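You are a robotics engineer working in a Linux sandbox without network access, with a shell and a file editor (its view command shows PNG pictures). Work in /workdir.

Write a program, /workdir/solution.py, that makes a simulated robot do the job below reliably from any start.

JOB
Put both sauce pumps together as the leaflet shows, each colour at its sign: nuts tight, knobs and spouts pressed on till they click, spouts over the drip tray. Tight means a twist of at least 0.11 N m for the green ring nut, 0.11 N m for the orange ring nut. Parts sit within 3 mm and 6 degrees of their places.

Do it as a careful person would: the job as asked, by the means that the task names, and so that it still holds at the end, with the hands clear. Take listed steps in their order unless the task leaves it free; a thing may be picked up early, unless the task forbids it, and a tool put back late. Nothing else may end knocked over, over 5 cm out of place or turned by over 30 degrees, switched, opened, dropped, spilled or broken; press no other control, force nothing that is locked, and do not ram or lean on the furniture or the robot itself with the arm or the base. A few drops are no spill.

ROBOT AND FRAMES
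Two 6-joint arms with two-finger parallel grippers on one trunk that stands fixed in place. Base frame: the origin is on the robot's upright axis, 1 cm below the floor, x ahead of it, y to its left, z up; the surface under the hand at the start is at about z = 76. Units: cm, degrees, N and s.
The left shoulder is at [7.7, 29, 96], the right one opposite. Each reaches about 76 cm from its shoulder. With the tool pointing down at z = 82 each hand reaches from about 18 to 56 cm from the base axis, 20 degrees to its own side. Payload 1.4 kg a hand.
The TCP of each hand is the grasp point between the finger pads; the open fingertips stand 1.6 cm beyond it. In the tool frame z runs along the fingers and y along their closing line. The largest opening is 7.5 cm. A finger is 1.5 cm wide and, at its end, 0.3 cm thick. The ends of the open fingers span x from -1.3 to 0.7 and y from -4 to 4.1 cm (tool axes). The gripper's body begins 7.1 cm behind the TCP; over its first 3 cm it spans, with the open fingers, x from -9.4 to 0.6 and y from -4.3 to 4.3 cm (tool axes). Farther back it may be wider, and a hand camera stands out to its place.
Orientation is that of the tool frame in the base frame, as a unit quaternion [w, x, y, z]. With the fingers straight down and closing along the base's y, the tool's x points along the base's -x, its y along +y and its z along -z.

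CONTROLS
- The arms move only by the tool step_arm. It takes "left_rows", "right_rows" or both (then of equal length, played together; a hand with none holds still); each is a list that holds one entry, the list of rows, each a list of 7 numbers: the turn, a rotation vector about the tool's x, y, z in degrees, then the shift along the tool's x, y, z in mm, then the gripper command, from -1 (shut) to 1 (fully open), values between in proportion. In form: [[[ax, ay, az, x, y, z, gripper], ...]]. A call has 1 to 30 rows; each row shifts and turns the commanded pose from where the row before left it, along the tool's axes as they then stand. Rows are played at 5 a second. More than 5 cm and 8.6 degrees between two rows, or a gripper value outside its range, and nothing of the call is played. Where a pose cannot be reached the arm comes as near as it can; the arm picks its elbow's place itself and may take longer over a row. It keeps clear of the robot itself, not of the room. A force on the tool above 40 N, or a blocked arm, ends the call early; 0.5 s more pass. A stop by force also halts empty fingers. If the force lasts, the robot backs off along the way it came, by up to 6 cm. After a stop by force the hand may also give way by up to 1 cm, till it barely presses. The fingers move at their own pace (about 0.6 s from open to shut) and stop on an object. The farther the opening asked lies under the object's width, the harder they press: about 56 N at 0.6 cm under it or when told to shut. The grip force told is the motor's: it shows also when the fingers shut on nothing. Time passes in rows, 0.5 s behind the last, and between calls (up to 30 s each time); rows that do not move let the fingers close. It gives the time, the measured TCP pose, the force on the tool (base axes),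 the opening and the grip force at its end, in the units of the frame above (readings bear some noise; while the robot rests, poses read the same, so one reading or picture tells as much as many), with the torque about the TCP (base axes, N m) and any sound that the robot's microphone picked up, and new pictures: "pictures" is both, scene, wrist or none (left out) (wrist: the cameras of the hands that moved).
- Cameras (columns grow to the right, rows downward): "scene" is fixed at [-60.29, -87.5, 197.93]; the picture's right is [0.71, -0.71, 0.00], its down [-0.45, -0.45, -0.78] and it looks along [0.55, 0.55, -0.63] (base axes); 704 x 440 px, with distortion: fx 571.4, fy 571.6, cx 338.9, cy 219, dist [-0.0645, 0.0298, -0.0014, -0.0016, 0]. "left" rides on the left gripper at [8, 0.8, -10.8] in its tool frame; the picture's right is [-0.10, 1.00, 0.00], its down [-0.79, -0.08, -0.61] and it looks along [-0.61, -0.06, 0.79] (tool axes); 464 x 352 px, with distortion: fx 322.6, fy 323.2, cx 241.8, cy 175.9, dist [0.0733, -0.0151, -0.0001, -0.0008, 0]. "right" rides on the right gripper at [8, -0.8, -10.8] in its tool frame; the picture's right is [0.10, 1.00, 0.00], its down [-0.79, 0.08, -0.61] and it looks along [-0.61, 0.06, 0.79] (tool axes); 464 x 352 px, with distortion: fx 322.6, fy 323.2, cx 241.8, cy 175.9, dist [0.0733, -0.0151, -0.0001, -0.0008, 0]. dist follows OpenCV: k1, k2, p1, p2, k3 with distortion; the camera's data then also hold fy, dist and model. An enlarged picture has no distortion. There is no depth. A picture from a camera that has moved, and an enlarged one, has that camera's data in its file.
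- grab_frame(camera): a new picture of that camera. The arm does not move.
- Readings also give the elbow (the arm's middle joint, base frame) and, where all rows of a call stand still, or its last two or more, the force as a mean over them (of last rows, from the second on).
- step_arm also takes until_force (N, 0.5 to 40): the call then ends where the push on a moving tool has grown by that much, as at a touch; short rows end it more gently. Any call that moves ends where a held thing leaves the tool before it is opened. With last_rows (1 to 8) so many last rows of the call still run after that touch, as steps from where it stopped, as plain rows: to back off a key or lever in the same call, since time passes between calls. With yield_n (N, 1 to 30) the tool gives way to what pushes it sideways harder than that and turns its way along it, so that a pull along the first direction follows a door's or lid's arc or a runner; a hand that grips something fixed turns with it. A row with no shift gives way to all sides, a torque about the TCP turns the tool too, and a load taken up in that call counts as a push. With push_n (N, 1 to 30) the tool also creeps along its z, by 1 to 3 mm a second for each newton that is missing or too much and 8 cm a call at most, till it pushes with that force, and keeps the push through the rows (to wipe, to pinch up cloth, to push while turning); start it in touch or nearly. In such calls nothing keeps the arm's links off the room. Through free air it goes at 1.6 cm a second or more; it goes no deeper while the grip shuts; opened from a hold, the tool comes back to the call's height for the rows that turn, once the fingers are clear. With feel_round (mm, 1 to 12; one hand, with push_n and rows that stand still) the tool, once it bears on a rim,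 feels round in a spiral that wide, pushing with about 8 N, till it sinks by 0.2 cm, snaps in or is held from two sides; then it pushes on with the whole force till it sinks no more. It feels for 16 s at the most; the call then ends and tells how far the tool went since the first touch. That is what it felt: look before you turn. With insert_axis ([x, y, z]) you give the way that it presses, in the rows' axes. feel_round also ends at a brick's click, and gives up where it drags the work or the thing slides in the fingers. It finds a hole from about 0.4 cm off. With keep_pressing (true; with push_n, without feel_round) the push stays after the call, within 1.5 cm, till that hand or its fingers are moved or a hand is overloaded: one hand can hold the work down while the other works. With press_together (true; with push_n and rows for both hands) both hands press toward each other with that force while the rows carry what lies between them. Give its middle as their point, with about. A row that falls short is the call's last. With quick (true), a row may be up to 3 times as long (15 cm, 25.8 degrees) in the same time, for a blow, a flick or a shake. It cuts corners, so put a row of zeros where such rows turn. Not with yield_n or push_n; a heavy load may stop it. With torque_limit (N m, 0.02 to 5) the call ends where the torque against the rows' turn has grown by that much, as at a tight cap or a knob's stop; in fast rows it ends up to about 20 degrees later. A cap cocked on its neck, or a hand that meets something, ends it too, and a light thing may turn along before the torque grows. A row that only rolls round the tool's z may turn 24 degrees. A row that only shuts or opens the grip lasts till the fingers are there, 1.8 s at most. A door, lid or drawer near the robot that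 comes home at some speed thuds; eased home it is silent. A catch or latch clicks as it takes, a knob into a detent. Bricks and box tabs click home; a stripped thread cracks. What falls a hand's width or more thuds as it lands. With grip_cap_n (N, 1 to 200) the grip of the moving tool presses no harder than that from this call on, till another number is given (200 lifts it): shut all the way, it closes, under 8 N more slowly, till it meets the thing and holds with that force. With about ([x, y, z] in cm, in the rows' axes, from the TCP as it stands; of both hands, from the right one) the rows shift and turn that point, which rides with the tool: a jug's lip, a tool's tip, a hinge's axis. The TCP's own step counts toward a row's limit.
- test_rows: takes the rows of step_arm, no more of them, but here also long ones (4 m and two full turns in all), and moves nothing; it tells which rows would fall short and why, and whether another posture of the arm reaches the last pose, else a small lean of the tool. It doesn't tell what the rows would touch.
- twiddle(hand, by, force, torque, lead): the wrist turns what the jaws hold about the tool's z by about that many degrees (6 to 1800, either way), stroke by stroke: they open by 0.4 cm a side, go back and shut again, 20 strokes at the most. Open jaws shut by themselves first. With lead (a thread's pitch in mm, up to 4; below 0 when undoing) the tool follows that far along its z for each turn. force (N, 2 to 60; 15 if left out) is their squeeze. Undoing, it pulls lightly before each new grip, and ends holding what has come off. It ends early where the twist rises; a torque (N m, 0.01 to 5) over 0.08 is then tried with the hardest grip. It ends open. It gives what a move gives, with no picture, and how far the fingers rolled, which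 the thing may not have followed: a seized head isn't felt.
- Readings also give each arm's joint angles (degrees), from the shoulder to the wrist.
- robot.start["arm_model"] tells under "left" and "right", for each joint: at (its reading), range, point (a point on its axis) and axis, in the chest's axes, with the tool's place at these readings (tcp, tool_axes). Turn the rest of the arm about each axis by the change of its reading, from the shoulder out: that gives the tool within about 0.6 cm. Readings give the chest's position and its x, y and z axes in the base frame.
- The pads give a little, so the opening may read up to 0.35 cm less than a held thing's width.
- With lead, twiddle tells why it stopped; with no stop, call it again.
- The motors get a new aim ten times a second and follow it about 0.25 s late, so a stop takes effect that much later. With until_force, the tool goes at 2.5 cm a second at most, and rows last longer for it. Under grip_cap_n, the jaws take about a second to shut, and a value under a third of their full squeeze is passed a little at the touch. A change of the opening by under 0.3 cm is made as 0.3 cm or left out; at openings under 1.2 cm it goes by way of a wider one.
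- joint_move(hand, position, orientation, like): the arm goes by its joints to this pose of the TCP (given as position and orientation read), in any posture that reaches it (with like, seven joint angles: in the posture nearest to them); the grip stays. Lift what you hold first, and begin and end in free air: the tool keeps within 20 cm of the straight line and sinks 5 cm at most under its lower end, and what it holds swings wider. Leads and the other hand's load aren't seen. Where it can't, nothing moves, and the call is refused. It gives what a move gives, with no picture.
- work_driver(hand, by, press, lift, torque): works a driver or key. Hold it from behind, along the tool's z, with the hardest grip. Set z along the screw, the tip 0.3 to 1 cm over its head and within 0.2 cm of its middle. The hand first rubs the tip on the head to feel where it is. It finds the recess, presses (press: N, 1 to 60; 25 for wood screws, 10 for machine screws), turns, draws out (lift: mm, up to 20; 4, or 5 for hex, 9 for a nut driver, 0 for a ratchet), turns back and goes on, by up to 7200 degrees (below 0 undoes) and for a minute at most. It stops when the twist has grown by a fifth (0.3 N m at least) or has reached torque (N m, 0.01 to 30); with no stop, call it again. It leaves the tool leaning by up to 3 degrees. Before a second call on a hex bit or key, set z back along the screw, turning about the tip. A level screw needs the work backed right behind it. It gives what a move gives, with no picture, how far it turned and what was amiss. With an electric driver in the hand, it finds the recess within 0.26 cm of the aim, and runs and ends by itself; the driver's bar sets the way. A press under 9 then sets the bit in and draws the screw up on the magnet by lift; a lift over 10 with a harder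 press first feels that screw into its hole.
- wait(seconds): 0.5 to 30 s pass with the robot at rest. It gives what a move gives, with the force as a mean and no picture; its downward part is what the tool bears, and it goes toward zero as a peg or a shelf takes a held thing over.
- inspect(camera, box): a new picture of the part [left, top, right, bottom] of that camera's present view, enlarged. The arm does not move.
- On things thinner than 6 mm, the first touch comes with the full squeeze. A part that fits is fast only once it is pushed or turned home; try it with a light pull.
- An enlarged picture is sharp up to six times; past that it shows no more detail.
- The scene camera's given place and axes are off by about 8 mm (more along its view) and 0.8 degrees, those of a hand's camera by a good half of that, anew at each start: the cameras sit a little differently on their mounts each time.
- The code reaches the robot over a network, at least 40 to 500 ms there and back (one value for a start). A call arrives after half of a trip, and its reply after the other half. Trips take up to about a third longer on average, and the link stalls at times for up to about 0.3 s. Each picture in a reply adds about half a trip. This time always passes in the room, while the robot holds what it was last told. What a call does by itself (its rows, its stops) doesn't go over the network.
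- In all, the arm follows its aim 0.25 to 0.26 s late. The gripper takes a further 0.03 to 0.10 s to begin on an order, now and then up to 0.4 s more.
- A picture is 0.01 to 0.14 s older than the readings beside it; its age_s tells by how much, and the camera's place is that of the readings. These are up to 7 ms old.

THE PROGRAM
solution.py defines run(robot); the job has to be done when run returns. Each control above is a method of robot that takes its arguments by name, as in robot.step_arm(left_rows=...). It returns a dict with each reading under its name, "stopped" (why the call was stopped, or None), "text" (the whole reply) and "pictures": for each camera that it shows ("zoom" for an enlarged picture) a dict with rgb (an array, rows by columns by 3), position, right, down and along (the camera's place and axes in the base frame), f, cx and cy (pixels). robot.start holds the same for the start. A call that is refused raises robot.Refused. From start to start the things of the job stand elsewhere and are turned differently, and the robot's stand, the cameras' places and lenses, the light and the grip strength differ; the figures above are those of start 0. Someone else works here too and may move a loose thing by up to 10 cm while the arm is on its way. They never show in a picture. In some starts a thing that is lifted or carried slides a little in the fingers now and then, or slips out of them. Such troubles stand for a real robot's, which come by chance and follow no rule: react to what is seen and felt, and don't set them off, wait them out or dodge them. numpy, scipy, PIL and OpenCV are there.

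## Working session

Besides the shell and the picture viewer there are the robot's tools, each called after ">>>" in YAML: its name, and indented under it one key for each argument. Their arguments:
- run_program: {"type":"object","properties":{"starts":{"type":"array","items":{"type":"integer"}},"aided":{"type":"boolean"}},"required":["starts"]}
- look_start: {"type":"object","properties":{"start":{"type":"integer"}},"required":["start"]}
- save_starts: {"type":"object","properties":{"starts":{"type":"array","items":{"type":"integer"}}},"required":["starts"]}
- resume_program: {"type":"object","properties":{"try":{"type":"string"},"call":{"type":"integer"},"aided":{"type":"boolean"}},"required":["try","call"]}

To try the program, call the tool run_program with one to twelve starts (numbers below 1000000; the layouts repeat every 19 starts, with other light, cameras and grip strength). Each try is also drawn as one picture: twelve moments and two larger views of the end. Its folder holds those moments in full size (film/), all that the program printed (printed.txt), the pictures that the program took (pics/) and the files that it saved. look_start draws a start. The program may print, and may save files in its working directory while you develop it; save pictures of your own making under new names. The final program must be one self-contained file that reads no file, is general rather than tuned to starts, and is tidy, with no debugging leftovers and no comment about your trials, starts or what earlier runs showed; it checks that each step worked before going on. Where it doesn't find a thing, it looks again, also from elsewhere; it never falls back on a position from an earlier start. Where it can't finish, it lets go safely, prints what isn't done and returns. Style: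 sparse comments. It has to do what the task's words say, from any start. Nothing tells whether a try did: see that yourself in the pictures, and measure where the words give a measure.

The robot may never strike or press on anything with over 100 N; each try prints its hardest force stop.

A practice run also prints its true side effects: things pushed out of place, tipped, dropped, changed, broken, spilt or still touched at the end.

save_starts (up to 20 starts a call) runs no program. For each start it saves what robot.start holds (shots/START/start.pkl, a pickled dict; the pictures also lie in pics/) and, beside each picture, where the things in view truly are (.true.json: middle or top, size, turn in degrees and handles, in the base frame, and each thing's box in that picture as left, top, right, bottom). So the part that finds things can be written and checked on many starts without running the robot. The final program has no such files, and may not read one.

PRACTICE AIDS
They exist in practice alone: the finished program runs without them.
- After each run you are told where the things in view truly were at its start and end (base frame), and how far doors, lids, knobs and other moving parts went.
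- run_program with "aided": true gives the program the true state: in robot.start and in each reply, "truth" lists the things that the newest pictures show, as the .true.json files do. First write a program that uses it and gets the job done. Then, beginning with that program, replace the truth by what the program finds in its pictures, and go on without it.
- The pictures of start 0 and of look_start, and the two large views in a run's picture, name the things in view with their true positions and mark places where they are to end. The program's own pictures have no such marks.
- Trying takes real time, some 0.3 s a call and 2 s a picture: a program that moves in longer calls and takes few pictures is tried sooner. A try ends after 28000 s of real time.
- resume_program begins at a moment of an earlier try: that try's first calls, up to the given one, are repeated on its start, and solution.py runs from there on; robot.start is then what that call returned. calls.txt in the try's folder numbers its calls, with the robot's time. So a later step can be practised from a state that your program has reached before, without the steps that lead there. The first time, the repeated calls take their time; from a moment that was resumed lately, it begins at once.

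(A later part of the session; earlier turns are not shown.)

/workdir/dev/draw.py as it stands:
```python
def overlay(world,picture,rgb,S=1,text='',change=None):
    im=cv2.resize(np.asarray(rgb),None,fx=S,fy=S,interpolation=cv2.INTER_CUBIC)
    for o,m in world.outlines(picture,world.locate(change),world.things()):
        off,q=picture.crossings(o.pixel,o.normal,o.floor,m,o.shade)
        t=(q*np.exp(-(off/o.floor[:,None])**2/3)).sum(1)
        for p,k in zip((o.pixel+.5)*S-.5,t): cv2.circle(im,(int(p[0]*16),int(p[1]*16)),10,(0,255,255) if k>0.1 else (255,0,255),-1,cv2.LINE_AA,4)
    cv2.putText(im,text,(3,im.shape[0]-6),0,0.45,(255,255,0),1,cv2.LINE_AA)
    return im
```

```bash
cd /workdir && cat src/c_kin.py src/d_vision.py src/f_arm.py
```

```text
# ---------------------------------------------------------------- arm kinematics

UPPER_ARM, FOREARM, WRIST, SHOULDER_OUT = 26.4, (24.5, 6.0), 7.4, 2.0
FLANGE = pose((16.63, 0, -4.4), [[0, 0, 1], [0, 1, 0], [-1, 0, 0]])
JOINT_AXES = np.array([Z, Y, Y, Y, Z, X])
LINKS = np.array([[0, 0, 0], [SHOULDER_OUT, 0, 0], [0, 0, UPPER_ARM], [FOREARM[0], 0, FOREARM[1]], [WRIST, 0, 0], [0, 0, 0]])
JOINT_ENDS = np.radians([[-145, 145], [-87, 117], [-73, 84], [-87.8, 87.8], [-85, 85], [-117.8, 117.8]])
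JOINT_RANGE = JOINT_ENDS + np.outer(np.radians([25, 5, 4.5, 0.2, 5, 0.2]), [1, -1])
STRETCHED = np.radians(-42)
FINGERS_DOWN = turn(Y, 180)
HAND_BALLS = np.array([[x, side * y, z, radius] for side in (1, -1) for x, y, z, radius in (
    (8.2, 0, -12.7, 2), (-1, 3.45, -1.1, 2.05), (-7.8, 3.4, -7.3, 3.3), (-0.85, 4.5, -5.6, 2.45), (-1, 0, -18, 4.4))])


def tool_pose(p, yaw, lean):
    """The tool at p, its fingers leaning forward from straight down."""
    return pose(p) @ turn(Z, yaw) @ turn(Y, -lean) @ FINGERS_DOWN


class Kinematics:
    def __init__(self, start, hand):
        points = np.array(start["arm_model"][hand]["point"])
        self.shoulder = np.r_[points[0, :2], points[1, 2]] + np.round(start["chest position"], 1)

    def frames(self, q):
        frames = [pose(self.shoulder)]
        for link, axis, angle in zip(LINKS, JOINT_AXES, q):
            frames.append(frames[-1] @ pose(link, exp_rot(axis * angle)))
        return frames[1:]

    def tool(self, q):
        return self.frames(q)[-1] @ FLANGE

    def jacobian(self, q, T):
        """How a frame T that rides on the hand moves, in its own axes, with each joint."""
        frames = np.array(self.frames(q))
        axes = np.einsum("nij,nj->ni", frames[:, :3, :3], JOINT_AXES)
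        return np.c_[np.cross(axes, T[:3, 3] - frames[:, :3, 3]) @ T[:3, :3], axes @ T[:3, :3]].T

    def joints(self, T):
        """Joint angles for a tool pose; out of reach, the arm comes out stretched."""
        W = T @ inv(FLANGE)
        x, y, z = W[:3, 3] - self.shoulder
        heading = np.arctan2(y, x)
        M = exp_rot(-heading * Z) @ W[:3, :3]
        pitch = np.arctan2(-M[2, 0], M[0, 0])
        r, z = np.hypot(x, y) - SHOULDER_OUT - WRIST * np.cos(pitch), z + WRIST * np.sin(pitch)
        fore = np.hypot(*FOREARM)
        bend = np.arccos(np.clip((r * r + z * z - UPPER_ARM ** 2 - fore ** 2) / (2 * UPPER_ARM * fore), -1, 1))
        shoulder = np.arctan2(r, z) - np.arctan2(fore * np.sin(bend), UPPER_ARM + fore * np.cos(bend))
        elbow = bend - np.arctan2(*FOREARM)
        return np.array([heading, shoulder, elbow, pitch - shoulder - elbow,
                         np.arcsin(np.clip(M[1, 0], -1, 1)), np.arctan2(-M[1, 2], M[1, 1])])

    def clearance(self, T):
        """Roughly the gap between the hand and the robot's trunk or shoulder."""
        balls = apply(T, HAND_BALLS[:, :3])
        x, y, z = (balls - self.shoulder).T
        trunk, shoulder = np.abs(balls) - TRUNK, np.c_[np.hypot(x, y) - 5.25, 0 * y, z - 5.5]
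        return (norm(np.maximum([trunk, shoulder], 0)) - HAND_BALLS[:, 3]).min()

    def margin(self, q):
        """Degrees left to the nearest end of a joint's useful range, or to the trunk."""
        return min(6 * self.clearance(self.tool(q)) - 1, np.degrees(np.minimum(q - JOINT_RANGE[:, 0], JOINT_RANGE[:, 1] - q).min()))


# ---------------------------------------------------------------- pictures

def blur(image, sigma):
    return cv2.GaussianBlur(image.astype(np.float32), (0, 0), sigma)


def bar(way, length, width):
    half = int(length / 2) + 2
    grid = np.mgrid[-half:half + 1, -half:half + 1].T @ [way, way[::-1] * [1, -1]]
    return np.uint8((np.abs(grid) <= np.maximum([length / 2, width / 2], [1.5, 0.5])).all(-1))


def pixels_at(image, where):
    return cv2.remap(image, where.astype(np.float32), None, cv2.INTER_LINEAR)


class Picture:
    def __init__(self, data, camera, skip=()):
        self.camera, self.skip, self.f, self.centre = camera, skip, data["f"], np.array([data["cx"], data["cy"]])
        rgb = blur(np.asarray(data["rgb"]), 0.8)
        self.size = np.array(rgb.shape[1::-1])
        self.whiteness = np.log(rgb.min(-1) + 20)
        self.chroma = np.log((rgb[..., ::2] + 8) / (rgb[..., 1:2] + 8))
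        mixed = rgb @ np.float32([[0.33, 0.9, 0.3], [0.34, -0.9, 0.3], [0.33, 0, -0.6]])
        self.brightness = mixed[..., 0] + 30
        level = 32 * blur(self.brightness, 8)[..., None]
        self.gx, self.gy = cv2.Scharr(mixed, -1, 1, 0) / level, cv2.Scharr(mixed, -1, 0, 1) / level
        self.grain = max(0.005, 2 * np.percentile(norm(self.gx), 30))

    def project(self, points):
        return points[..., :2] / np.maximum(points[..., 2:], 0.1) * self.f + self.centre

    def rays(self, pixels):
        return unit(np.c_[(pixels - self.centre) / self.f, np.ones(len(pixels))])

    def holds(self, pixels):
        return ((pixels > 4) & (pixels < self.size - 5)).all(-1)

    def crossings(self, pixel, normal, sigma, materials, shade):
        """The likeliest edges along each normal: their offsets and how well they suit."""
        reach = int(2.5 * sigma.max()) + 3
        steps = np.arange(-reach, reach + 1)
        line = pixel[:, None] + steps[:, None] * normal[:, None]
        tangent = normal[:, None, ::-1] * [-1, 1]
        gx, gy = (sum(pixels_at(g, line + k * tangent) for k in (-1.5, 0, 1.5)) / 3 for g in (self.gx, self.gy))
        nx, ny = np.float32(normal.T[:, :, None, None])
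        across = gx * nx + gy * ny
        strength, askew = norm(across), norm(gy * nx - gx * ny)[:, 1:-1]
        before, here, after = strength[:, :-2], strength[:, 1:-1], strength[:, 2:]
        quality = ((here > before) & (here >= after) & (askew < 0.5 * here)) * np.sqrt(np.clip((here - self.grain) / 0.04, 0, 1))
        quality *= np.where(shade[:, None] * across[:, 1:-1, 0] < 0, 0.2, 1)

        seen = [pixels_at(self.chroma, line[:, 1:-1] + k * normal[:, None]) for k in (-2.5, 2.5)]
        due = CHROMA[materials][:, :, None]
        contrast = norm(due[1] - due[0])
        step = norm(seen[1] - seen[0] - 0.8 * (due[1] - due[0])) / (0.18 + np.where(contrast, 0.3 * contrast, 0.6 * norm(due[0])))
        misfit = sum(np.nan_to_num(m) ** 2 for m in (step, norm(seen[0] - due[0]) / 0.45, norm(seen[1] - due[1]) / 0.45))
        quality *= np.exp(-misfit / 2)

        offset = steps[1:-1] + np.clip(0.5 * (before - after) / (before - 2 * here + after - 1e-9), -0.5, 0.5)
        best = np.argsort(-quality * np.exp(-(offset / sigma[:, None]) ** 2 / 4), axis=1)[:, :5]
        return np.take_along_axis(offset, best, 1), np.take_along_axis(quality, best, 1)

    def coils(self, axis):
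        """The same view, with edges only round the patches where fine wires cross an axis (given in pixels a cm)."""
        def filtered(image, operation, length, width):
            return cv2.morphologyEx(image, operation, bar(unit(axis), length * norm(axis), width * norm(axis)))

        fine = np.log(filtered(self.brightness, cv2.MORPH_CLOSE, 0.42, 0) / filtered(self.brightness, cv2.MORPH_OPEN, 0.42, 0))
        patches = np.clip((fine - 0.025 - 1.5 * np.percentile(fine, 30)) / 0.08, 0, 1)
        patches = blur(filtered(filtered(patches, cv2.MORPH_CLOSE, 0.45, 0.1), cv2.MORPH_OPEN, 0.65, 0.25), 1)
        view = copy.copy(self)
        view.gx, view.gy = (cv2.Scharr(np.dstack([patches] * 3), -1, *order) / 220 for order in ((1, 0), (0, 1)))
        return view

    def glitters(self, outline):
        """Whether polished metal shows inside an outline."""
        mask = cv2.fillConvexPoly(np.zeros(self.whiteness.shape, np.uint8), cv2.convexHull(np.int32(outline)), 1) > 0
        white, chroma = self.whiteness[mask], self.chroma[mask]
        usual, bright = np.percentile(white, [40, 96])
        return bright - usual > 0.25 and norm(chroma[white >= bright].mean(0)) < 0.25

    def evidence(self, tolerance):
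        """Maps of how much each pixel speaks for each material, then for edges of eight directions."""
        maps = [blur(np.nan_to_num(np.exp(-(norm(self.chroma - c) / 0.3) ** 2)), tolerance) for c in CHROMA]
        streaks = [cv2.morphologyEx(self.whiteness, cv2.MORPH_OPEN, bar(way[:2], 23, 0)) for way in ring(1, 0, 48)[:24]]
        glints = np.clip(4 * (self.whiteness - np.max(streaks, 0)), 0, 1) * maps[GREY]
        maps[SHINY] = blur(cv2.dilate(glints, np.ones((7, 7))), tolerance)
        for a in np.arange(8) * np.pi / 8:
            edge = norm(self.gx * np.cos(a) + self.gy * np.sin(a)) - 1.5 * norm(self.gy * np.cos(a) - self.gx * np.sin(a))
            edge = np.clip((edge - self.grain) / 0.03, 0, 1)
            maps.append(np.hypot(1, 0.8 * tolerance) * (blur(edge, tolerance) - 0.7 * blur(edge, 4 * tolerance + 3)))
        return np.array(maps)


# ---------------------------------------------------------------- moving an arm

FULL_OPENING = 7.5
PAD = shift(z=1.0)
STIFFNESS = np.array([80, 80, 80, 17, 17, 17])
FRICTION, FRICTION_PER_CM = np.radians([[0.27, 0.3, 0.63, 0.67, 0.62, 0.38], [0, 0.013, 0, 0, 0, 0]])
RUN_UP = np.radians([0.8, 1.2, 1.2, 1.3, 1.5, 1.5])


class Trouble(Exception):
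    pass


def raised(T, height):
    return shift(z=height) @ T


def line(A, B, step=3.0):
    d = between(A, B)
    n = int(max(norm(d[:3]) / step, np.degrees(norm(d[3:])) / (2 * step))) + 1
    return [nudged(A, d * i / n) for i in range(1, n + 1)]


class Arm:
    """Drives the true hand along a path, leading each joint by as much as its friction holds it back."""

    def __init__(self, robot, world, hand):
        self.robot, self.world, self.hand, self.side = robot, world, hand, SIDE[hand]
        self.kinematics = Kinematics(robot.start, hand)
        self.command = self.pose_in(robot.start)
        self.tool = Tool(world, hand + " hand", self.kinematics, self.kinematics.joints(self.command))
        lens = robot.start["pictures"][hand]
        axes = Rotation.from_matrix(np.transpose([lens["right"], lens["down"], lens["along"]])).as_matrix()
        mount = inv(self.command) @ pose(lens["position"], axes)
        self.camera = Frame(world, hand + " camera", self.tool, mount, play(0.4, 0.4, 0.6, 0.6))
        self.view = Picture(lens, self.camera)
        self.fingers = {way: Frame(world, hand + " finger", self.tool, shift(), play(0.02, 0.02, 1.5, 1.5), finger_shape(way))
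                        for way in (1, -1)}
        self.width, self.opening, self.sighted, self.clicks = 0.0, FULL_OPENING, False, 0
        self.extreme, self.aim, self.partner = self.tool.q, self.tool.q, None
        self.read(robot.start)

    def pose_in(self, reply):
        quaternion = np.roll(reply[self.hand + "_orientation"], -1)
        return pose(reply[self.hand + "_position"], Rotation.from_quat(quaternion).as_matrix())

    def read(self, reply):
        self.reply, self.tool.q = reply, self.kinematics.joints(self.pose_in(reply))
        self.force, self.torque = np.array(reply[self.hand + "_wrist_force"]), np.array(reply[self.hand + "_wrist_torque"])
        width = reply[self.hand + "_gripper_width"]
        for way, finger in self.fingers.items():
            finger.T = shift(y=way * (width - self.width) / 2) @ finger.T
        self.width = width

    def rows(self, path):
        steps = map(between, [self.command] + path, path)
        return [np.r_[np.degrees(d[3:]), 10 * d[:3], 2 * self.opening / FULL_OPENING - 1].tolist() for d in steps]

    def send(self, commands, **options):
        rows = self.rows([T for A, B in zip([self.command] + commands, commands) for T in line(A, B, 4.2)])
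        self.command = commands[-1]
        for i in range(0, len(rows), 30):
            try:
                self.read(self.robot.step_arm(**{self.hand + "_rows": [rows[i:i + 30]]}, **options))
            except self.robot.Refused as refusal:
                self.reply = {**self.reply, "stopped": str(refusal), "text": ""}
            self.clicks += any(sound in self.reply["text"] for sound in ("snap", "click"))
            if norm(between(self.partner.pose_in(self.reply), self.partner.pose_in(self.partner.reply))) > 0.08:
                self.partner.read(self.reply)
            if self.reply["stopped"] or "out of reach" in self.reply["text"] and np.abs(rows)[:, :6].max() > 0.01:
                self.command, self.aim = self.pose_in(self.reply), self.tool.q
                raise Trouble(self.reply["stopped"] or f"the {self.hand} arm fell short")

    def run(self, joints, free=True, strain=0.0):
        """In free air, where the joints come to rest also tells where the command truly is."""
        tool, before, commands = self.tool, self.tool.links(), []
        for q, extra in zip(joints, np.broadcast_to(strain, (len(joints), 6))):
            tool.way = np.where((self.extreme - q) * tool.way > np.radians(0.1), -tool.way, tool.way)
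            self.extreme, self.aim = np.where((q - self.extreme) * tool.way > 0, q, self.extreme), q
            commands.append(self.led(q + extra))
        self.send(commands)
        if free:
            error = tool.links() - self.aim
            sliding = ((tool.links() - np.vstack([before, joints])) * tool.way).max(0) > np.radians(0.25)
            self.command = self.led(self.aim + (sliding | (error * tool.way < 0)) * (error - 0.5 * np.clip(error, -0.003, 0.003)))

    def led(self, q):
        """The shoulder's friction grows as the arm reaches out."""
        reach = norm((self.kinematics.tool(q)[:3, 3] - self.kinematics.shoulder)[:2])
        lead = FRICTION + reach * FRICTION_PER_CM + self.tool.backlash
        return self.kinematics.tool(np.clip(q + self.tool.way * lead, *JOINT_ENDS.T))

    def follow(self, path, free=True):
        self.run([self.tool.joints(T) for T in path], free)

    def goal(self):
        return self.kinematics.tool(self.aim + self.tool.bias + self.tool.drift)

    def move(self, T, step=3.0, free=True):
        self.follow(line(self.goal(), T, step), free)

    def reach(self, T, tolerance):
        """Eases down to T, anew from a little higher while it misses, and tells how far off it stays."""
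        back = between(T, self.goal())
        for attempt in range(4):
            self.follow([nudged(T, back * s * s) for s in np.linspace(1, 0, int(3 * norm(back[:3])) + 4)])
            back, miss = between(T, raised(T, 1.2)), norm((self.tool.pose() - T) @ PAD[:, 3])
            if miss < tolerance * (1 + 0.25 * attempt) or self.force[2] > 6:
                break
        return miss

    def settle(self, T, tolerance, point=(0, 0, 1)):
        """Eases down to T with every joint already sliding the way it must go on down."""
        q, above = self.tool.joints(T), self.tool.joints(raised(T, 1.2))
        start = above - np.where(q - above > -1e-3, RUN_UP, -RUN_UP)
        for attempt in range(4):
            self.run([self.tool.joints(raised(self.goal(), 0.8)), start] + [q + (start - q) * s * s for s in np.linspace(1, 0, 11)])
            error = apply(self.tool.pose(), point) - apply(T, point)
            if norm(error * [1, 1, 0.4]) < tolerance * (1 + 0.2 * attempt):
                return

    def grip(self, opening, force=None):
        self.opening = min(opening, FULL_OPENING)
        self.send([self.command] * (6 if force else 3), **({"grip_cap_n": force} if force else {}))

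    def strain(self, T, point, force, twist=0.0):
        """How far the joints must be led past T to push down at a point and twist about the vertical."""
        J = self.kinematics.jacobian(self.kinematics.joints(T), pose(point))
        return np.array([0, 0, -force / 100, 0, 0, twist]) @ J / STIFFNESS

    def bear(self, T, point, force, radius=0.0, twist=0.0):
        """Presses straight down at a point of the hand at T, rubbing round and twisting about it if asked."""
        circle = ring(radius, 0, 8)
        rub = [*circle, *(k * circle[i] for i in (0, 2) for k in (1, 0.3, -0.3, -1))] if radius else []
        path = [pose(point + step) @ turn(Z, twist * np.sin(1.2 * i)) @ pose(-point) @ T for i, step in enumerate(rub)]
        self.run([self.tool.joints(P) for P in [T] * 2 + path + [T] * 2], False, self.strain(T, point, force))

    def margin(self, T):
        return self.kinematics.margin(self.tool.joints(T))

    def clears_trunk(self, path, spare):
        """Near the trunk or far across it, the robot is asked whether the hand could pass a little closer still."""
        def doubtful(T):
            return self.kinematics.clearance(T) < near or self.side * self.heading(T[:3, 3]) < across

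        near = min(2.5, self.kinematics.clearance(self.command) - 0.2)
        across = min(-55, self.side * self.heading(self.command[:3, 3]) - 2)
        commands = filter(doubtful, (self.kinematics.tool(self.tool.joints(T)) for T in path))
        rows = self.rows([shift(-spare, 0, -spare / 2) @ T for T in commands][-30:])
        return not rows or "robot's body" not in self.robot.test_rows(**{self.hand + "_rows": [rows]})["text"]

    def overlooks(self, T, point, things):
        """Whether the hand's camera, from T, sees a point past the things."""
        return self.world.gap(np.linspace((T @ self.camera.T)[:3, 3], point, 30)[:-3], things) > 0.5

    def bones(self, q):
        ends = [frame[:3, 3] for frame in self.kinematics.frames(q)[2:5]] + list(apply(self.kinematics.tool(q), [(4, 0, -12), (0, 0, -3)]))
        return np.vstack([np.linspace(a, b, 8) for a, b in zip(ends, ends[1:])])

    def apart(self, T, other=None):
        """How far this arm, with its hand at T, is from the other: as that stands, or with its hand at a given pose."""
        q = self.partner.tool.q if other is None else self.partner.tool.joints(other)
        return norm(self.bones(self.tool.joints(T))[:, None] - self.partner.bones(q)).min()

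    def obstacles(self, ignore=()):
        things = [thing for thing in self.world.things() if not thing.rests_on(self.tool) and thing not in ignore]
        return np.vstack([apply(thing.pose(), thing.shape.cloud) for thing in things])

    def room(self, T, cloud, opening=None, load=True):
        """The gap between the hand at T, with what it holds, and anything else."""
        bodies = [(T, self.tool.shape, 0.7)]
        bodies += [(T @ shift(y=way * (opening or self.width) / 2), f.shape, 0) for way, f in self.fingers.items()]
        bodies += [(T @ part.T, part.shape, 0) for part in self.world.things() if load and isinstance(part, Part) and part.parent is self.tool]
        cloud, gap = cloud[norm(cloud - apply(T, (-2, 0, -6))) < 22], 3.0
        for B, shape, spare in bodies:
            local = apply(inv(B), cloud)
            for solid in shape.solids:
                near = local[norm(local - solid.centre) < solid.radius + 4]
                height = apply(B, solid.points)[:, 2].min() - self.world.table.T[2, 3]
                gap = min(gap, solid.distance(near).min(initial=height) - spare)
        return gap

    def routes(self, here, T):
        """Up, across and down, the lowest first; from under the leaflet the hand must draw back before it rises."""
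        for back, level in itertools.product((0, 2.5, 6), min(here[2, 3], T[2, 3]) + np.arange(0, 30, 1.5)):
            start = shift(-back) @ here
            A, B = (raised(P, max(0, level - P[2, 3])) for P in (start, T))
            halfway = pose((A + B)[:3, 3] / 2, self.kinematics.tool((self.tool.joints(A) + self.tool.joints(B)) / 2)[:3, :3])
            yield line(here, start, 2) + line(start, A, 2), [A] + line(A, halfway) + line(halfway, B) + [B]

    def detours(self, here, T):
        """Ways through a high and half folded posture."""
        for up, down, share, fold in itertools.product((8, 4, 0, 13), (0, 4, 9), (0.5, 0, 1), ((20, -15, 55), (0, -5, 50))):
            A, B = raised(here, up), raised(T, down)
            start, end = self.tool.joints(A), self.tool.joints(B)
            via = np.r_[start[0] + share * (end - start)[0], np.radians(fold), 0, 0]
            joints = np.vstack([np.linspace(a, b, int(12 * norm(a - b)) + 2) for a, b in ((start, via), (via, end))])
            yield line(here, A, 2), [self.kinematics.tool(q + self.tool.bias + self.tool.drift) for q in joints] + [B]

    def travel(self, T):
        here, cloud = self.goal(), self.obstacles()
        at_start, margin = self.room(here, cloud), min(0, self.margin(here)) - 0.7
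        apart = min(19, self.apart(here) - 1) if self.apart(T) > 19 else 19
        for gap, ways in ((2.0, self.routes), (1.0, self.routes), (0.4, self.routes), (0.4, self.detours), (-0.5, self.routes)):
            for away, across in ways(here, T):
                demands = [(P, gap) for P in across[-1:] + across] + [(P, min(gap, at_start - 0.3, 0.7)) for P in away]
                free = all(self.margin(P) > margin and self.apart(P) > apart and self.room(P, cloud) > least for P, least in demands)
                if free and self.clears_trunk(away + across, 0.2):
                    self.follow(away + across)
                    if across[-1][2, 3] > T[2, 3] + 0.1:
                        self.move(T, 1.5)
                    return
        raise Trouble(f"no clear way for the {self.hand} hand")

    def rise_clear(self):
        cloud = self.obstacles()
        poses = [raised(self.goal(), height) for height in range(13)]
        self.move(max(poses, key=lambda T: min(self.room(T, cloud), 1.5) - (self.margin(T) < -0.7)), 0.6, free=False)

    def viewpoint(self, target, distance, yaw, lean, row=0.42):
        """A free and reachable pose, as near these angles as may be, with the target well in view."""
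        cloud, ray = self.obstacles(), self.view.rays(self.view.centre[None] * [1, row])[0]
        offers = itertools.product(range(-60, 61, 10), range(-30, 41, 10), (0, 4, 8, 14))
        for swing, tip, farther in sorted(offers, key=lambda offer: norm(np.multiply(offer, [1, 1, 3]))):
            T = tool_pose(target, yaw + swing, lean + tip) @ pose(-apply(self.camera.T, ray * (distance + farther)))
            reachable = self.margin(T) > 3 and T[0, 3] > 20 and self.kinematics.clearance(T) > 3
            if reachable and self.overlooks(T, target, [self.world.trunk]) and self.apart(T) > 23 and self.room(T, cloud) > 2.5:
                return T
        raise Trouble(f"no place for the {self.hand} hand to look from")

    def heading(self, point):
        x, y = point[:2] - self.kinematics.shoulder[:2]
        return np.degrees(np.arctan2(y, x))

    def picture(self, points=None, border=1.5):
        """A picture from this hand's camera, enlarged round the points if any are given."""
        size = self.view.size
        low, span = np.zeros(2), size
        if points is not None:
            seen = apply(inv(self.camera.pose()), points)
            pixels = np.clip(self.view.project(seen), 0, size)
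            span = np.ptp(pixels, axis=0) + 2 * border * self.view.f / seen[:, 2].mean()
            span = size * np.clip((span / size).max(), 0.2, 1)
            low = np.clip((pixels.min(0) + pixels.max(0) - span) / 2, 0, size - span)
        reply = self.robot.inspect(camera=self.hand, box=np.r_[low, low + span].astype(int).tolist())
        self.tool.wander()
        self.partner.tool.wander()
        unsure = [self.partner] if self.sighted else [self, self.partner]
        picture = Picture(reply["pictures"]["zoom"], self.camera, [finger for arm in unsure for finger in arm.fingers.values()])
        if self.tool.astray:
            self.tool.take_bearings(picture)
        return picture
```

```bash
cd /workdir && cat src/e_world.py; cat build.py; cat dev/x_first.py; cat dev/hooks.py
```

```text
# ---------------------------------------------------------------- where things are

@dataclasses.dataclass
class Fit:
    change: np.ndarray
    P: np.ndarray
    outlines: list

    def score(self, thing):
        """The share of the edges of a thing and its load that were found."""
        group = [o for o in self.outlines if o.thing.rests_on(thing)]
        return sum(o.support * len(o.pixel) for o in group) / (sum(len(o.pixel) for o in group) + 20)

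    def proof(self, thing):
        return max((o.proof() for o in self.outlines if o.thing is thing), default=0.0)

    def doubts(self, thing):
        """Whether a thing that should be in plain view shows badly in every picture."""
        return max((o.support for o in self.outlines if o.thing is thing and len(o.pixel) > 80), default=1) < 0.38

    def missing(self):
        """The things that should be in plain view and are not."""
        return {o.thing for o in self.outlines if o.support < 0.12 and len(o.pixel) > 80}


class Frame:
    """A pose relative to its parent; its error takes six entries of the world's state."""

    def __init__(self, world, name, parent, T, sigma, shape=None):
        self.world, self.name, self.shape, self.at = world, name, shape, world.reserve()
        self.lost = False
        world.frames.append(self)
        self.put(parent, T, sigma)

    def put(self, parent, T, sigma, about=np.eye(4)):
        self.parent, self.T = parent, T
        self.world.fade(self.at, 0, sigma, about)

    def loosen(self, sigma, about=np.eye(4)):
        self.world.fade(self.at, 1, sigma, about)

    def pose(self):
        return self.parent.pose() @ self.T if self.parent else self.T

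    def known(self):
        return not self.lost and (not self.parent or self.parent.known())

    def rests_on(self, other):
        return self is other or bool(self.parent) and self.parent.rests_on(other)

    def locate(self, change, known):
        """The pose after a change of the state, and how it moves with the state."""
        if self not in known:
            T = nudged(self.T, change[self.at])
            base, H = self.parent.locate(change, known) if self.parent else (np.eye(4), np.zeros((6, len(change))))
            H = adjoint(inv(T)) @ H
            H[:, self.at] += np.eye(6)
            known[self] = base @ T, H
        return known[self]

    def correct(self, change):
        self.T = nudged(self.T, change[self.at])


class Tool(Frame):
    """The true hand: the joints as read, plus a lasting bias and a drift with posture, less the backlash."""

    def __init__(self, world, name, kinematics, q):
        super().__init__(world, name, None, None, np.radians([2.0] * 6), hand_shape())
        self.kinematics, self.q, self.q_seen, self.way = kinematics, q, np.zeros(6), np.ones(6)
        self.bias, self.drift, self.backlash = np.zeros((3, 6))
        self.drift_at, self.backlash_at, self.astray = world.reserve(), world.reserve(), False
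        world.fade(self.backlash_at, 0, np.radians([0.15] * 6))

    def links(self):
        return self.q - self.way * self.backlash

    def pose(self):
        return self.kinematics.tool(self.links() + self.bias + self.drift)

    def joints(self, T):
        return self.kinematics.joints(T) - self.bias - self.drift

    def locate(self, change, known):
        if self not in known:
            q = self.links() + self.bias + self.drift + change[self.at] + change[self.drift_at] - self.way * change[self.backlash_at]
            T, H = self.kinematics.tool(q), np.zeros((6, len(change)))
            J = self.kinematics.jacobian(q, T)
            H[:, self.at], H[:, self.drift_at], H[:, self.backlash_at] = J, J, -J * self.way
            known[self] = T, H
        return known[self]

    def correct(self, change):
        self.bias, self.drift = self.bias + change[self.at], self.drift + change[self.drift_at]
        self.backlash = self.backlash + change[self.backlash_at]

    def wander(self):
        """The drift changes with the way gone, and most of all as the elbow nears straight."""
        travel, stretch = norm(self.q - self.q_seen), np.ptp(np.minimum([self.q[2], self.q_seen[2]], STRETCHED))
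        if travel > 0.001:
            keep = np.exp(-travel - 0.03)
            self.world.fade(self.drift_at, keep, np.radians([0.3] * 6) * np.sqrt(1 - keep ** 2) + 0.025 * stretch)
            self.drift, self.q_seen, self.astray = keep * self.drift, self.q, self.astray or stretch > 0.1

    def take_bearings(self, picture):
        """Tries other drifts when the hand is too far astray for the edges to match."""
        world, self.astray = self.world, False
        trials = itertools.product((0, -0.7, 0.7), (0, 0.6, -0.6, 1.2, -1.2), [0], (0, 1.6, -1.6), [0], [0])
        best, change = (0.45, 0), np.zeros(len(world.P))
        for trial in sorted(trials, key=np.count_nonzero):
            change[self.drift_at] = np.radians(trial)
            fit = world.fit([picture], (), change)
            if fit.score(world.table) > best[0]:
                best = fit.score(world.table), fit.change[self.drift_at] * any(trial)
            if best[0] > 0.58:
                break
        self.drift = self.drift + best[1]


class Outline:
    """The edges of one thing as they should appear in a picture."""

    def __init__(self, thing, picture, known, chosen=None):
        (C, H_camera), (T, H_thing) = picture.camera.locate(None, known), thing.locate(None, known)
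        M = inv(C) @ T
        self.thing, self.picture, self.H = thing, picture, H_thing - adjoint(inv(M)) @ H_camera
        points, along, real = thing.shape.edges(inv(M)[:3, 3])
        if chosen is None:
            pixel = picture.project(apply(M, points))
            chosen = np.flatnonzero(real & picture.holds(pixel))
            cell = pixel[chosen] // 3 @ [1, 500] + 250000 * thing.shape.samples[chosen, 9]
            chosen = chosen[np.unique(cell, return_index=True)[1]]
        points, along = points[chosen], along[chosen] @ M[:3, :3].T
        seen = apply(M, points)
        flat, scale = seen[:, :2] / seen[:, 2:], picture.f / seen[:, 2]
        self.chosen, self.pixel, self.range = chosen, picture.project(seen), norm(seen)
        self.normal = unit(along[:, :2] - flat * along[:, 2:])[:, ::-1] * [1, -1]
        push = np.c_[self.normal, -(self.normal * flat).sum(1)] * scale[:, None] @ M[:3, :3]
        self.J = np.c_[push, np.cross(points, push)]
        curve, slack, self.shade = thing.shape.samples[chosen, 9:].T
        self.floor = np.hypot(0.6, slack * scale)
        self.curves = np.unique(curve)[:, None] == curve
        self.axis = unit(picture.project(apply(M, Z)) - picture.project(M[:3, 3]))

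    def match(self, materials, P, looseness):
        picture, shade, scale = self.picture, self.shade, self.picture.f / self.range
        self.coiled = self.thing.shape.wiry and scale.mean() > 20
        if self.coiled:
            picture = picture.coils(scale.mean() * self.axis)
        elif self.thing.shape.wiry:
            shade = 0 * shade
        spread = np.sqrt(np.abs((self.J @ (self.H @ P @ self.H.T) * self.J).sum(1)))
        self.spread = np.minimum(spread, np.minimum(20, 0.8 * scale))
        sigma = np.hypot(self.floor, looseness * self.spread)
        materials[1, shade < 0] = ANY
        self.offsets, self.quality = picture.crossings(self.pixel, self.normal, sigma, materials, shade)

    def weigh(self, change, looseness):
        """What the matched edges tell of the thing's pose before the camera, as information."""
        sigma = np.hypot(self.floor, looseness * self.spread)
        miss = self.offsets - (self.J @ (self.H @ change))[:, None]
        likely = self.quality * np.exp(-(miss / sigma[:, None]) ** 2 / 3)
        total = likely.sum(1) + 1e-9
        trust = self.trust = total / (total + 0.1)
        self.support = trust.sum() / (len(trust) + 4)
        weight = trust / sigma ** 2 * np.clip(5 * self.support - 0.8, 1e-6, 1)
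        rows = np.c_[self.J, (likely * miss).sum(1) / total]
        # the points of one curve share most of their error
        shared = self.curves @ (weight[:, None] * rows)
        firmness = self.curves @ weight + 2 * self.curves.sum(1) / (self.curves @ sigma ** 2)
        A = rows.T @ (weight[:, None] * rows) - shared.T @ (shared / firmness[:, None])
        A = np.linalg.solve(np.eye(6) + A[:6, :6] * play(0.008, 0.008, 0.08, 0.08) ** 2, A[:6])
        return self.H.T @ A[:, :6] @ self.H, self.H.T @ A[:, 6]

    def proof(self):
        """The share of the edges that were found, along the direction in which it is least."""
        if self.coiled:
            return 1.15 * self.support
        a = np.arange(8) * np.pi / 8
        facing = (self.normal @ [np.cos(a), np.sin(a)]) ** 4
        share = ((self.trust @ facing + 8 * self.support) / (facing.sum(0) + 8)).min()
        if isinstance(self.thing.shape, Sphere):
            sectors = np.unique(np.degrees(np.arctan2(*self.normal.T)) // 30)
            share *= 0.9 * len(sectors) / 12 * self.picture.glitters(self.pixel)
        return share


class World:
    """A Kalman filter over the poses of all things and the errors of both arms and cameras."""

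    def __init__(self):
        self.frames, self.P = [], np.zeros((0, 0))
        self.table = Frame(self, "table", None, shift(z=75.5), play(z=1.5))
        self.trunk = Frame(self, "trunk", None, shift(), play(), trunk_shape())

    def reserve(self):
        self.P = np.pad(self.P, (0, 6))
        return slice(len(self.P) - 6, len(self.P))

    def fade(self, at, keep, sigma, about=np.eye(4)):
        self.P[at] *= keep
        self.P[:, at] *= keep
        self.P[at, at] += adjoint(about) * sigma ** 2 @ adjoint(about).T

    def things(self):
        return [frame for frame in self.frames if frame.shape and frame.known()]

    def locate(self, change=None):
        known = {}
        for frame in self.frames:
            frame.locate(np.zeros(len(self.P)) if change is None else change, known)
        return known

    def cast(self, known, things, eye, rays, owners=-1):
        """Depth, material and index of the first of things that each ray meets."""
        depth, material, index = np.full(len(rays), np.inf), np.full(len(rays), ANY), np.full(len(rays), -1)
        for i, thing in enumerate(things):
            T = known[thing][0]
            local = apply(inv(T), eye), rays @ T[:3, :3], np.full(len(rays), thing.shape.fringe) * (owners != i)
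            for solid in thing.shape.solids:
                reach = solid.depth(*local)
                nearer = reach < depth
                depth[nearer], material[nearer], index[nearer] = reach[nearer], solid.material, i
        return depth, material, index

    def outlines(self, picture, known, things):
        """Each thing's unhidden edges, with the materials to either side of them."""
        C = known[picture.camera][0]
        drafts = [Outline(thing, picture, known) for thing in things]
        owner = np.concatenate([np.full(len(o.pixel), i) for i, o in enumerate(drafts)])
        far = np.concatenate([o.range for o in drafts])
        pixels = np.vstack([o.pixel + k * o.normal for k in (0, -2.5, 2.5) for o in drafts])
        hits = self.cast(known, things, C[:3, 3], picture.rays(pixels) @ C[:3, :3].T, np.tile(owner, 3))
        depth, material, index = (a.reshape(3, -1) for a in hits)
        shown = (depth[0] > far - 0.15) & ((index == owner) | (depth > far - 1)).all(0)
        for i, draft in enumerate(drafts):
            keep = shown[owner == i]
            if keep.sum() > 5:
                yield Outline(draft.thing, picture, known, draft.chosen[keep]), material[1:, shown & (owner == i)]

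    def fit(self, pictures, skip=(), change=None, width=1.0):
        """Moves the state until the edges lie on those of the pictures, matching ever more narrowly."""
        change = np.zeros(len(self.P)) if change is None else change
        for step in range(12):
            looseness = width * 0.68 ** step
            if step % 4 == 0:
                matched_at, known, outlines = change, self.locate(change), []
                for picture in pictures:
                    for outline, materials in self.outlines(picture, known, self.things()):
                        if outline.thing not in [*skip, *picture.skip]:
                            outline.match(materials, self.P, looseness)
                            outlines.append(outline)
            A, b = np.zeros_like(self.P), np.zeros(len(self.P))
            for outline in outlines:
                more = outline.weigh(change - matched_at, looseness)
                A, b = A + more[0], b + more[1]
            P = np.linalg.solve(np.eye(len(A)) + self.P @ A, self.P)
            change = P @ (b + A @ change)
        return Fit(change, (P + P.T) / 2, outlines)

    def accept(self, fit):
        self.P = fit.P
        for frame in self.frames:
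            frame.correct(fit.change)

    def belief(self, fit, thing):
        """The proof of a find, the less if much of it would be hidden or its colour does not show."""
        if not fit.proof(thing):
            return 0.0
        known, picture, solids = self.locate(fit.change), fit.outlines[0].picture, thing.shape.solids
        C = known[picture.camera][0]
        rays = unit(apply(known[thing][0], np.vstack([0.7 * solid.points + 0.3 * solid.centre for solid in solids])) - C[:3, 3])
        depth, material, _ = self.cast(known, [thing], C[:3, 3], rays)
        pixels = picture.project(rays @ C[:3, :3])
        shown = (self.cast(known, self.things(), C[:3, 3], rays)[0] >= depth) & picture.holds(pixels)
        coloured = np.isin(material, (GREEN, ORANGE))
        right = norm(pixels_at(picture.chroma, pixels[None])[0] - CHROMA[material])[coloured & shown] < 0.4
        return fit.proof(thing) * min(1, 1.5 * shown.mean(), (2 * right.sum() + 0.6) / (len(right) + 1) if coloured.any() else 1)

    def floor(self, xy):
        """The points on which a thing would stand at these places."""
        points = np.c_[xy, np.full(len(xy), self.table.T[2, 3])]
        for thing in self.things():
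            for low, high, height in thing.shape.floors:
                local = apply(inv(thing.pose()), points)[:, :2]
                points[:, 2] = np.maximum(points[:, 2], ((local > low) & (local < high)).all(1) * (thing.pose()[2, 3] + height))
        return points

    def gap(self, points, things):
        """How near the points come to any of the things; below zero, how deep into one."""
        centre, least = points.mean(0), 3.0
        reach = norm(points - centre).max() + least
        for thing in things:
            to_thing = inv(thing.pose())
            local, middle = apply(to_thing, points), apply(to_thing, centre)
            for solid in thing.shape.solids:
                if norm(middle - solid.centre) < solid.radius + reach:
                    least = min(least, solid.distance(local).min())
        return least

    def sightings(self, picture, thing, places, turns, step, count):
        """The poses, of those given, at which a thing and its load best explain the picture."""
        known, things = self.locate(), self.things()
        group = [other for other in things if other.rests_on(thing)]
        C, T = known[picture.camera][0], known[thing][0]
        ray = C[:3, :3] @ picture.rays(picture.size[None] * [0.5, 0.3])[0]
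        distance = (np.median(places[:, 2]) - C[2, 3]) / min(ray[2], -0.3)
        middle = C[:3, 3] + distance * ray

        width, height = picture.size // 4
        coarse = picture.rays(4.0 * np.mgrid[:width, :height].T.reshape(-1, 2) + 1.5) @ C[:3, :3].T
        depth, behind, _ = self.cast(known, [other for other in things if other not in group], C[:3, 3], coarse)
        hits = C[:3, 3] + coarse * np.minimum(depth, 999)[:, None]
        covered = np.isfinite(depth) & (hits[:, 2] > self.floor(hits[:, :2])[:, 2] + 0.4)
        maps = picture.evidence(max(1.0, 0.6 * step * picture.f / distance))
        for layer, image in enumerate(maps):
            image[cv2.resize(np.uint8(covered | (behind == layer)).reshape(height, width), tuple(picture.size)) > 0] = 0.1
        maps[:, [0, -1]] = maps[:, :, [0, -1]] = 0.1

        scores, random, offsets = [], np.random.default_rng(0), np.float32(C[:3, :3].T @ (places - middle).T)
        for R in turns:
            trial = {**known, **{f: (pose(middle) @ R @ inv(T) @ known[f][0], known[f][1]) for f in group}}
            points, layers, number = [], [], max(25, 100 // len(group))
            for outline, _ in self.outlines(picture, trial, group):
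                some = random.permutation(len(outline.pixel))[:number]
                direction = np.round(np.arctan2(*outline.normal[some, ::-1].T) * 8 / np.pi).astype(int) % 8
                rays = unit(apply(trial[outline.thing][0], random.choice(outline.thing.shape.cloud, len(some))) - C[:3, 3])
                depth, material, _ = self.cast(trial, group, C[:3, 3], rays)
                points += [picture.rays(outline.pixel[some]) * outline.range[some, None], rays @ C[:3, :3] * depth[:, None]]
                layers += [len(CHROMA) + direction, material]
            points, layers = np.vstack(points), np.concatenate(layers)
            x, y, z = map(np.add.outer, np.float32(points[layers != ANY].T), offsets)
            u, v = (np.clip(a / z * float(picture.f) + float(centre + 0.5), 0, int(size - 1)).astype(np.int32)
                    for a, centre, size in zip((x, y), picture.centre, picture.size))
            scores.append(maps.take((np.int32(layers[layers != ANY, None]) * maps.shape[1] + v) * maps.shape[2] + u).mean(0))
        scores, best = np.array(scores), []
        for _ in range(count):
            i, j = np.unravel_index(scores.argmax(), scores.shape)
            best.append((scores[i, j], pose(places[j]) @ turns[i]))
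            alike = [norm(log_rot(R[:3, :3].T @ turns[i][:3, :3])) < 0.6 for R in turns]
            scores[np.outer(alike, norm(places - places[j]) < 0.8 + step)] = -1
            scores -= 0.03 * (norm(places - places[j]) < 24 * step)
        return best

    def guess(self, picture, thing, T):
        """The likeliest change of the state that makes a thing appear at T."""
        H = Outline(thing, picture, self.locate()).H
        noise = np.diag(play(0.2, 0.2, 10, 0.5) ** 2)
        return self.P @ H.T @ np.linalg.solve(H @ self.P @ H.T + noise, between(thing.pose(), T))
import glob,sys
s=''.join(open(f).read() for f in sorted(glob.glob('/workdir/src/*.py')))
if len(sys.argv)>1:
    s+=open('/workdir/dev/hooks.py').read()+open('/workdir/dev/draw.py').read()+'\n'+'\n'.join(sys.argv[2:])+'\n'+open(sys.argv[1]).read()
open('/workdir/solution.py','w').write(s); compile(s,'solution.py','exec'); print(s.count('\n'),'lines')
def run(robot):
    try:
        sc=dev_job(robot)
        if 'FROM' not in globals(): sc.survey()
        exec(globals().get('PRE',''))
        last=None
        while (todo := [p for p in sc.parts[:B] if not (p.done or p.fast and p.hopeless())]) and not todo[0].hopeless():
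            if todo[0] is not last: last=todo[0]; checkpoint(sc,last.name)
            with reported(): sc.install(last)
        checkpoint(sc,'end')
    except Exception: traceback.print_exc(file=sys.stdout)
    try: sc.withdraw()
    except Exception: traceback.print_exc(file=sys.stdout)
    print('real',time.time()-DEV.t0); print(' '*3000)


# ================================================================ DEV HOOKS
import pickle,time,os,sys,traceback
from PIL import Image
np.set_printoptions(precision=2,suppress=True,linewidth=200)
class DEV: calls=0; scene=None; n=0; truth=None; t0=time.time(); last=None
class Spy:
    def __init__(s,r): s._r=r; s.start=r.start; s.Refused=r.Refused
    def __getattr__(s,name):
        f=getattr(s._r,name)
        def g(**k):
            r=f(**k); DEV.calls+=1
            if r.get('truth'): DEV.truth=r['truth']
            if 'time_s' in r: DEV.last=r
            if name=='step_arm' and max(r['left_wrist_torque'][2],r['right_wrist_torque'][2])>0.17: print('   Mz',r['left_wrist_torque'][2],r['right_wrist_torque'][2])
            ex=[l for l in r['text'].split('\n') if l and not l.startswith(('left_','right_','chest','time_s','left joints','right joints','truth'))] if name!='inspect' else []
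            ex=[l for l in ex if not ('rows' in l and 'played' in l and len(l)<40)]
            if ex or r.get('stopped'): print(f'   [{DEV.calls}] {name}:',r.get('stopped'),ex)
            return r
        return g
def dev_state(sc):
    w=sc.world; ix={f:i for i,f in enumerate(w.frames)}
    simple=lambda o:{k:(v.copy() if isinstance(v,np.ndarray) else v) for k,v in o.__dict__.items() if isinstance(v,(np.ndarray,float,int,bool,np.floating,np.integer,np.bool_))}
    return dict(P=w.P.astype(np.float64),frames=[(ix.get(f.parent),simple(f)) for f in w.frames],arms=[simple(a) for a in sc.arms],calls=DEV.calls,hands=[sc.arms.index(p.arm) for p in sc.parts])
def dev_restore(sc,st):
    w=sc.world; w.P=st['P'].copy()
    for f,(p,d) in zip(w.frames,st['frames']): f.parent=None if p is None else w.frames[p]; f.__dict__.update({k:v for k,v in d.items() if k!='height'})
    for a,d in zip(sc.arms,st['arms']): a.__dict__.update(d)
    for i,p in enumerate(sc.parts):
        if 'hands' in st: p.arm=sc.arms[st['hands'][i]]
        else: p.done=p.rests_on(sc.station)
    DEV.calls=st['calls']
_pi=Picture.__init__
def _pinit(s,data,*a):
    _pi(s,data,*a); s.data={k:v for k,v in data.items() if k!='rgb'}; s.rgb=np.asarray(data['rgb']); s.call=DEV.calls; s.saved=False; s.truth=DEV.truth
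Picture.__init__=_pinit
_fit=World.fit
def _wfit(s,pictures,skip=(),change=None,width=1.0):
    for picture in pictures:
      if DEV.scene and not picture.saved:
        picture.saved=True; os.makedirs('looks',exist_ok=True); st=dev_state(DEV.scene)
        pickle.dump(dict(state=st,data=picture.data,cam=s.frames.index(picture.camera),skip=[s.frames.index(f) for f in [*skip,*picture.skip]],rgb=cv2.imencode('.png',picture.rgb)[1],truth=picture.truth),open(f'looks/{picture.call:04d}.pkl','wb'))
    DEV.pics=pictures
    DEV.fit=_fit(s,pictures,skip,change,width); return DEV.fit
World.fit=_wfit
def short(f): return ''.join(x[:1] if i==0 and ' ' in f.name else x[:4] for i,x in enumerate(f.name.split()))
_acc=World.accept
def _wacc(s,fit):
    _acc(s,fit)
    for p in DEV.pics if DEV.scene else ():
        print(f'   look {p.call} {p.camera.name[0]} x{p.f/332:.1f}',' '.join(f'{short(o.thing)}:{o.support*100:.0f}' for o in fit.outlines if o.picture is p))
        Image.fromarray(overlay(s,p,p.rgb,1,f'{p.call} {p.camera.name[0]}')).save(f'looks/{p.call:04d}.jpg',quality=88)
World.accept=_wacc
def pp(T): return f'{T[:3,3]} yaw {yaw_of(T):.1f} tilt {tilt_of(T):.1f}'
def dev_wrap(cls,name,fmt=None):
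    f=getattr(cls,name)
    def g(s,*a,**k):
        r=f(s,*a,**k); print(f'  {name}[{DEV.calls}]',fmt(s,r,*a,**k) if fmt else ''); return r
    setattr(cls,name,g)
dev_wrap(Arm,'settle',lambda s,r,T,tol,point=(0,0,1):f'err {apply(s.tool.pose(),point)-apply(T,point)} F {s.force}')
dev_wrap(Arm,'travel',lambda s,r,T:f'{s.hand} to {T[:3,3]} err {s.tool.pose()[:3,3]-T[:3,3]} q {np.degrees(s.tool.q).round()}')

def checkpoint(sc,tag):
    os.makedirs('cp',exist_ok=True); pickle.dump(dict(state=dev_state(sc),last={k:v for k,v in DEV.last.items() if k!='pictures'}),open(f'cp/{DEV.calls:04d}.pkl','wb')); print(f'== {tag} @call {DEV.calls} t={DEV.last["time_s"]:.0f} real={time.time()-DEV.t0:.0f}')
def dev_job(robot):
    spy=Spy(robot)
    if 'FROM' in globals():
        d='/workdir/runs/'+FROM[0].replace('s','_start',1); spy.start=pickle.load(open(d+'/start.pkl','rb'))
    pickle.dump(spy.start,open('start.pkl','wb'))
    sc=DEV.scene=Job(spy)
    if 'FROM' in globals():
        f=f'{d}/cp/{FROM[1]:04d}.pkl'; c=pickle.load(open(f if os.path.exists(f) else f.replace('/cp/','/looks/'),'rb')); dev_restore(sc,c['state']); DEV.last=c.get('last',{'time_s':0})
    return sc
dev_wrap(Arm,'grip',lambda s,r,*a,**k:f'{s.hand} {a} width {s.width} F {s.force} grip {s.reply[s.hand+"_finger_force"]}')
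dev_wrap(Arm,'move',lambda s,r,T,*a,**k:f'{s.hand} err {s.tool.pose()[:3,3]-T[:3,3]} F {s.force} M {s.torque}')
dev_wrap(Arm,'reach',lambda s,r,T,*a:f'{s.hand} err {((s.tool.pose()-T)@PAD[:,3])[:3]} F {s.force}')
_sees=Scene.sees
def sees(s,arm,part,*a):
    r=_sees(s,arm,part,*a); print(f'  sees[{DEV.calls}] {part.name} {bool(r)} {DEV.fit.proof(part):.2f} {pp(part.pose())}'); return r
Scene.sees=sees
dev_wrap(Scene,'finds',lambda s,r,arm,p:f'{p.name} {bool(r)} {r:.2f} {DEV.fit.proof(p):.2f} {pp(p.pose())}')
dev_wrap(Scene,'spot',lambda s,r,arm,t,*a:f'{t.name} {r} {pp(t.pose())}')
dev_wrap(Scene,'likeliest',lambda s,r,p,*a:f'{p.name} score {r.score(p):.2f} proof {r.proof(p):.2f} station {r.score(s.station):.2f}')
_fp=lambda s,r,*a:r and f'{s.part.name} {r.arm.hand} cost {r.cost:.0f} lean {180-tilt_of(r.grasp):.0f} pad {(r.grasp@PAD)[:3,3]} goal {pp(r.goal)}'
dev_wrap(Planner,'to_seat',_fp); dev_wrap(Planner,'to_stopover',_fp)
dev_wrap(Job,'sight',lambda s,r,part:f'{part.name} {r.score(part):.2f} off {pp(inv(part.seat()@turn(Z,part.spin))@part.pose())} pad {(inv(part.T)@PAD)[:3,3]} lean {180-tilt_of(part.T):.1f}')
dev_wrap(Arm,'bear',lambda s,r,T,p,*a:f'{a} d {apply(s.tool.pose()@inv(T),p)-p} F {s.force} M {s.torque}')
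dev_wrap(Job,'work_in',lambda s,r,part,g:f'{r} rise {part.rise():.2f} goal {g:.2f} miss {part.miss():.2f}')
dev_wrap(Job,'stroke',lambda s,r,*a:f'{r[[0,-1]]}')
dev_wrap(Job,'twist',lambda s,r,n,a:f'{r[0]} {r[1]} rise {n.rise():.2f} '+tr(n.pump.name+' ring'))
dev_wrap(Job,'check_seat',lambda s,r,p:f'{p.name} {pp(inv(p.seat())@p.pose())}')
dev_wrap(Job,'sticks_out',lambda s,r,p:f'{r} {DEV.fit.proof(p):.2f} rise {p.rise():.2f}')
dev_wrap(Tool,'take_bearings',lambda s,r,p:f'{DEV.fit.score(s.world.table):.2f} {np.degrees(s.drift)}')
dev_wrap(Job,'press',lambda s,r,p:f'{r}')
def tr(*names): return ' | '.join(f"{t['name'].split()[-1]} {t['centre']} y{t['yaw']:.0f} t{t['tilt']}" for t in DEV.truth or [] if any(n in t['name'] for n in names))
@contextlib.contextmanager
def reported():
    try: yield
    except Trouble as t: print(f"Trouble: {t}.")
    except Exception: print('Trouble: EXCEPTION'); traceback.print_exc(file=sys.stdout)
```

```bash
cd /workdir && python3 build.py && cp -r src src_058 && grep -n "DEV\|pickle\|open(" solution.py | head; df -h /workdir | tail -1; du -sh runs
```

```text
2187 lines
/dev/vda        252G  9.8G   72G  13% /
8.4G	runs
```

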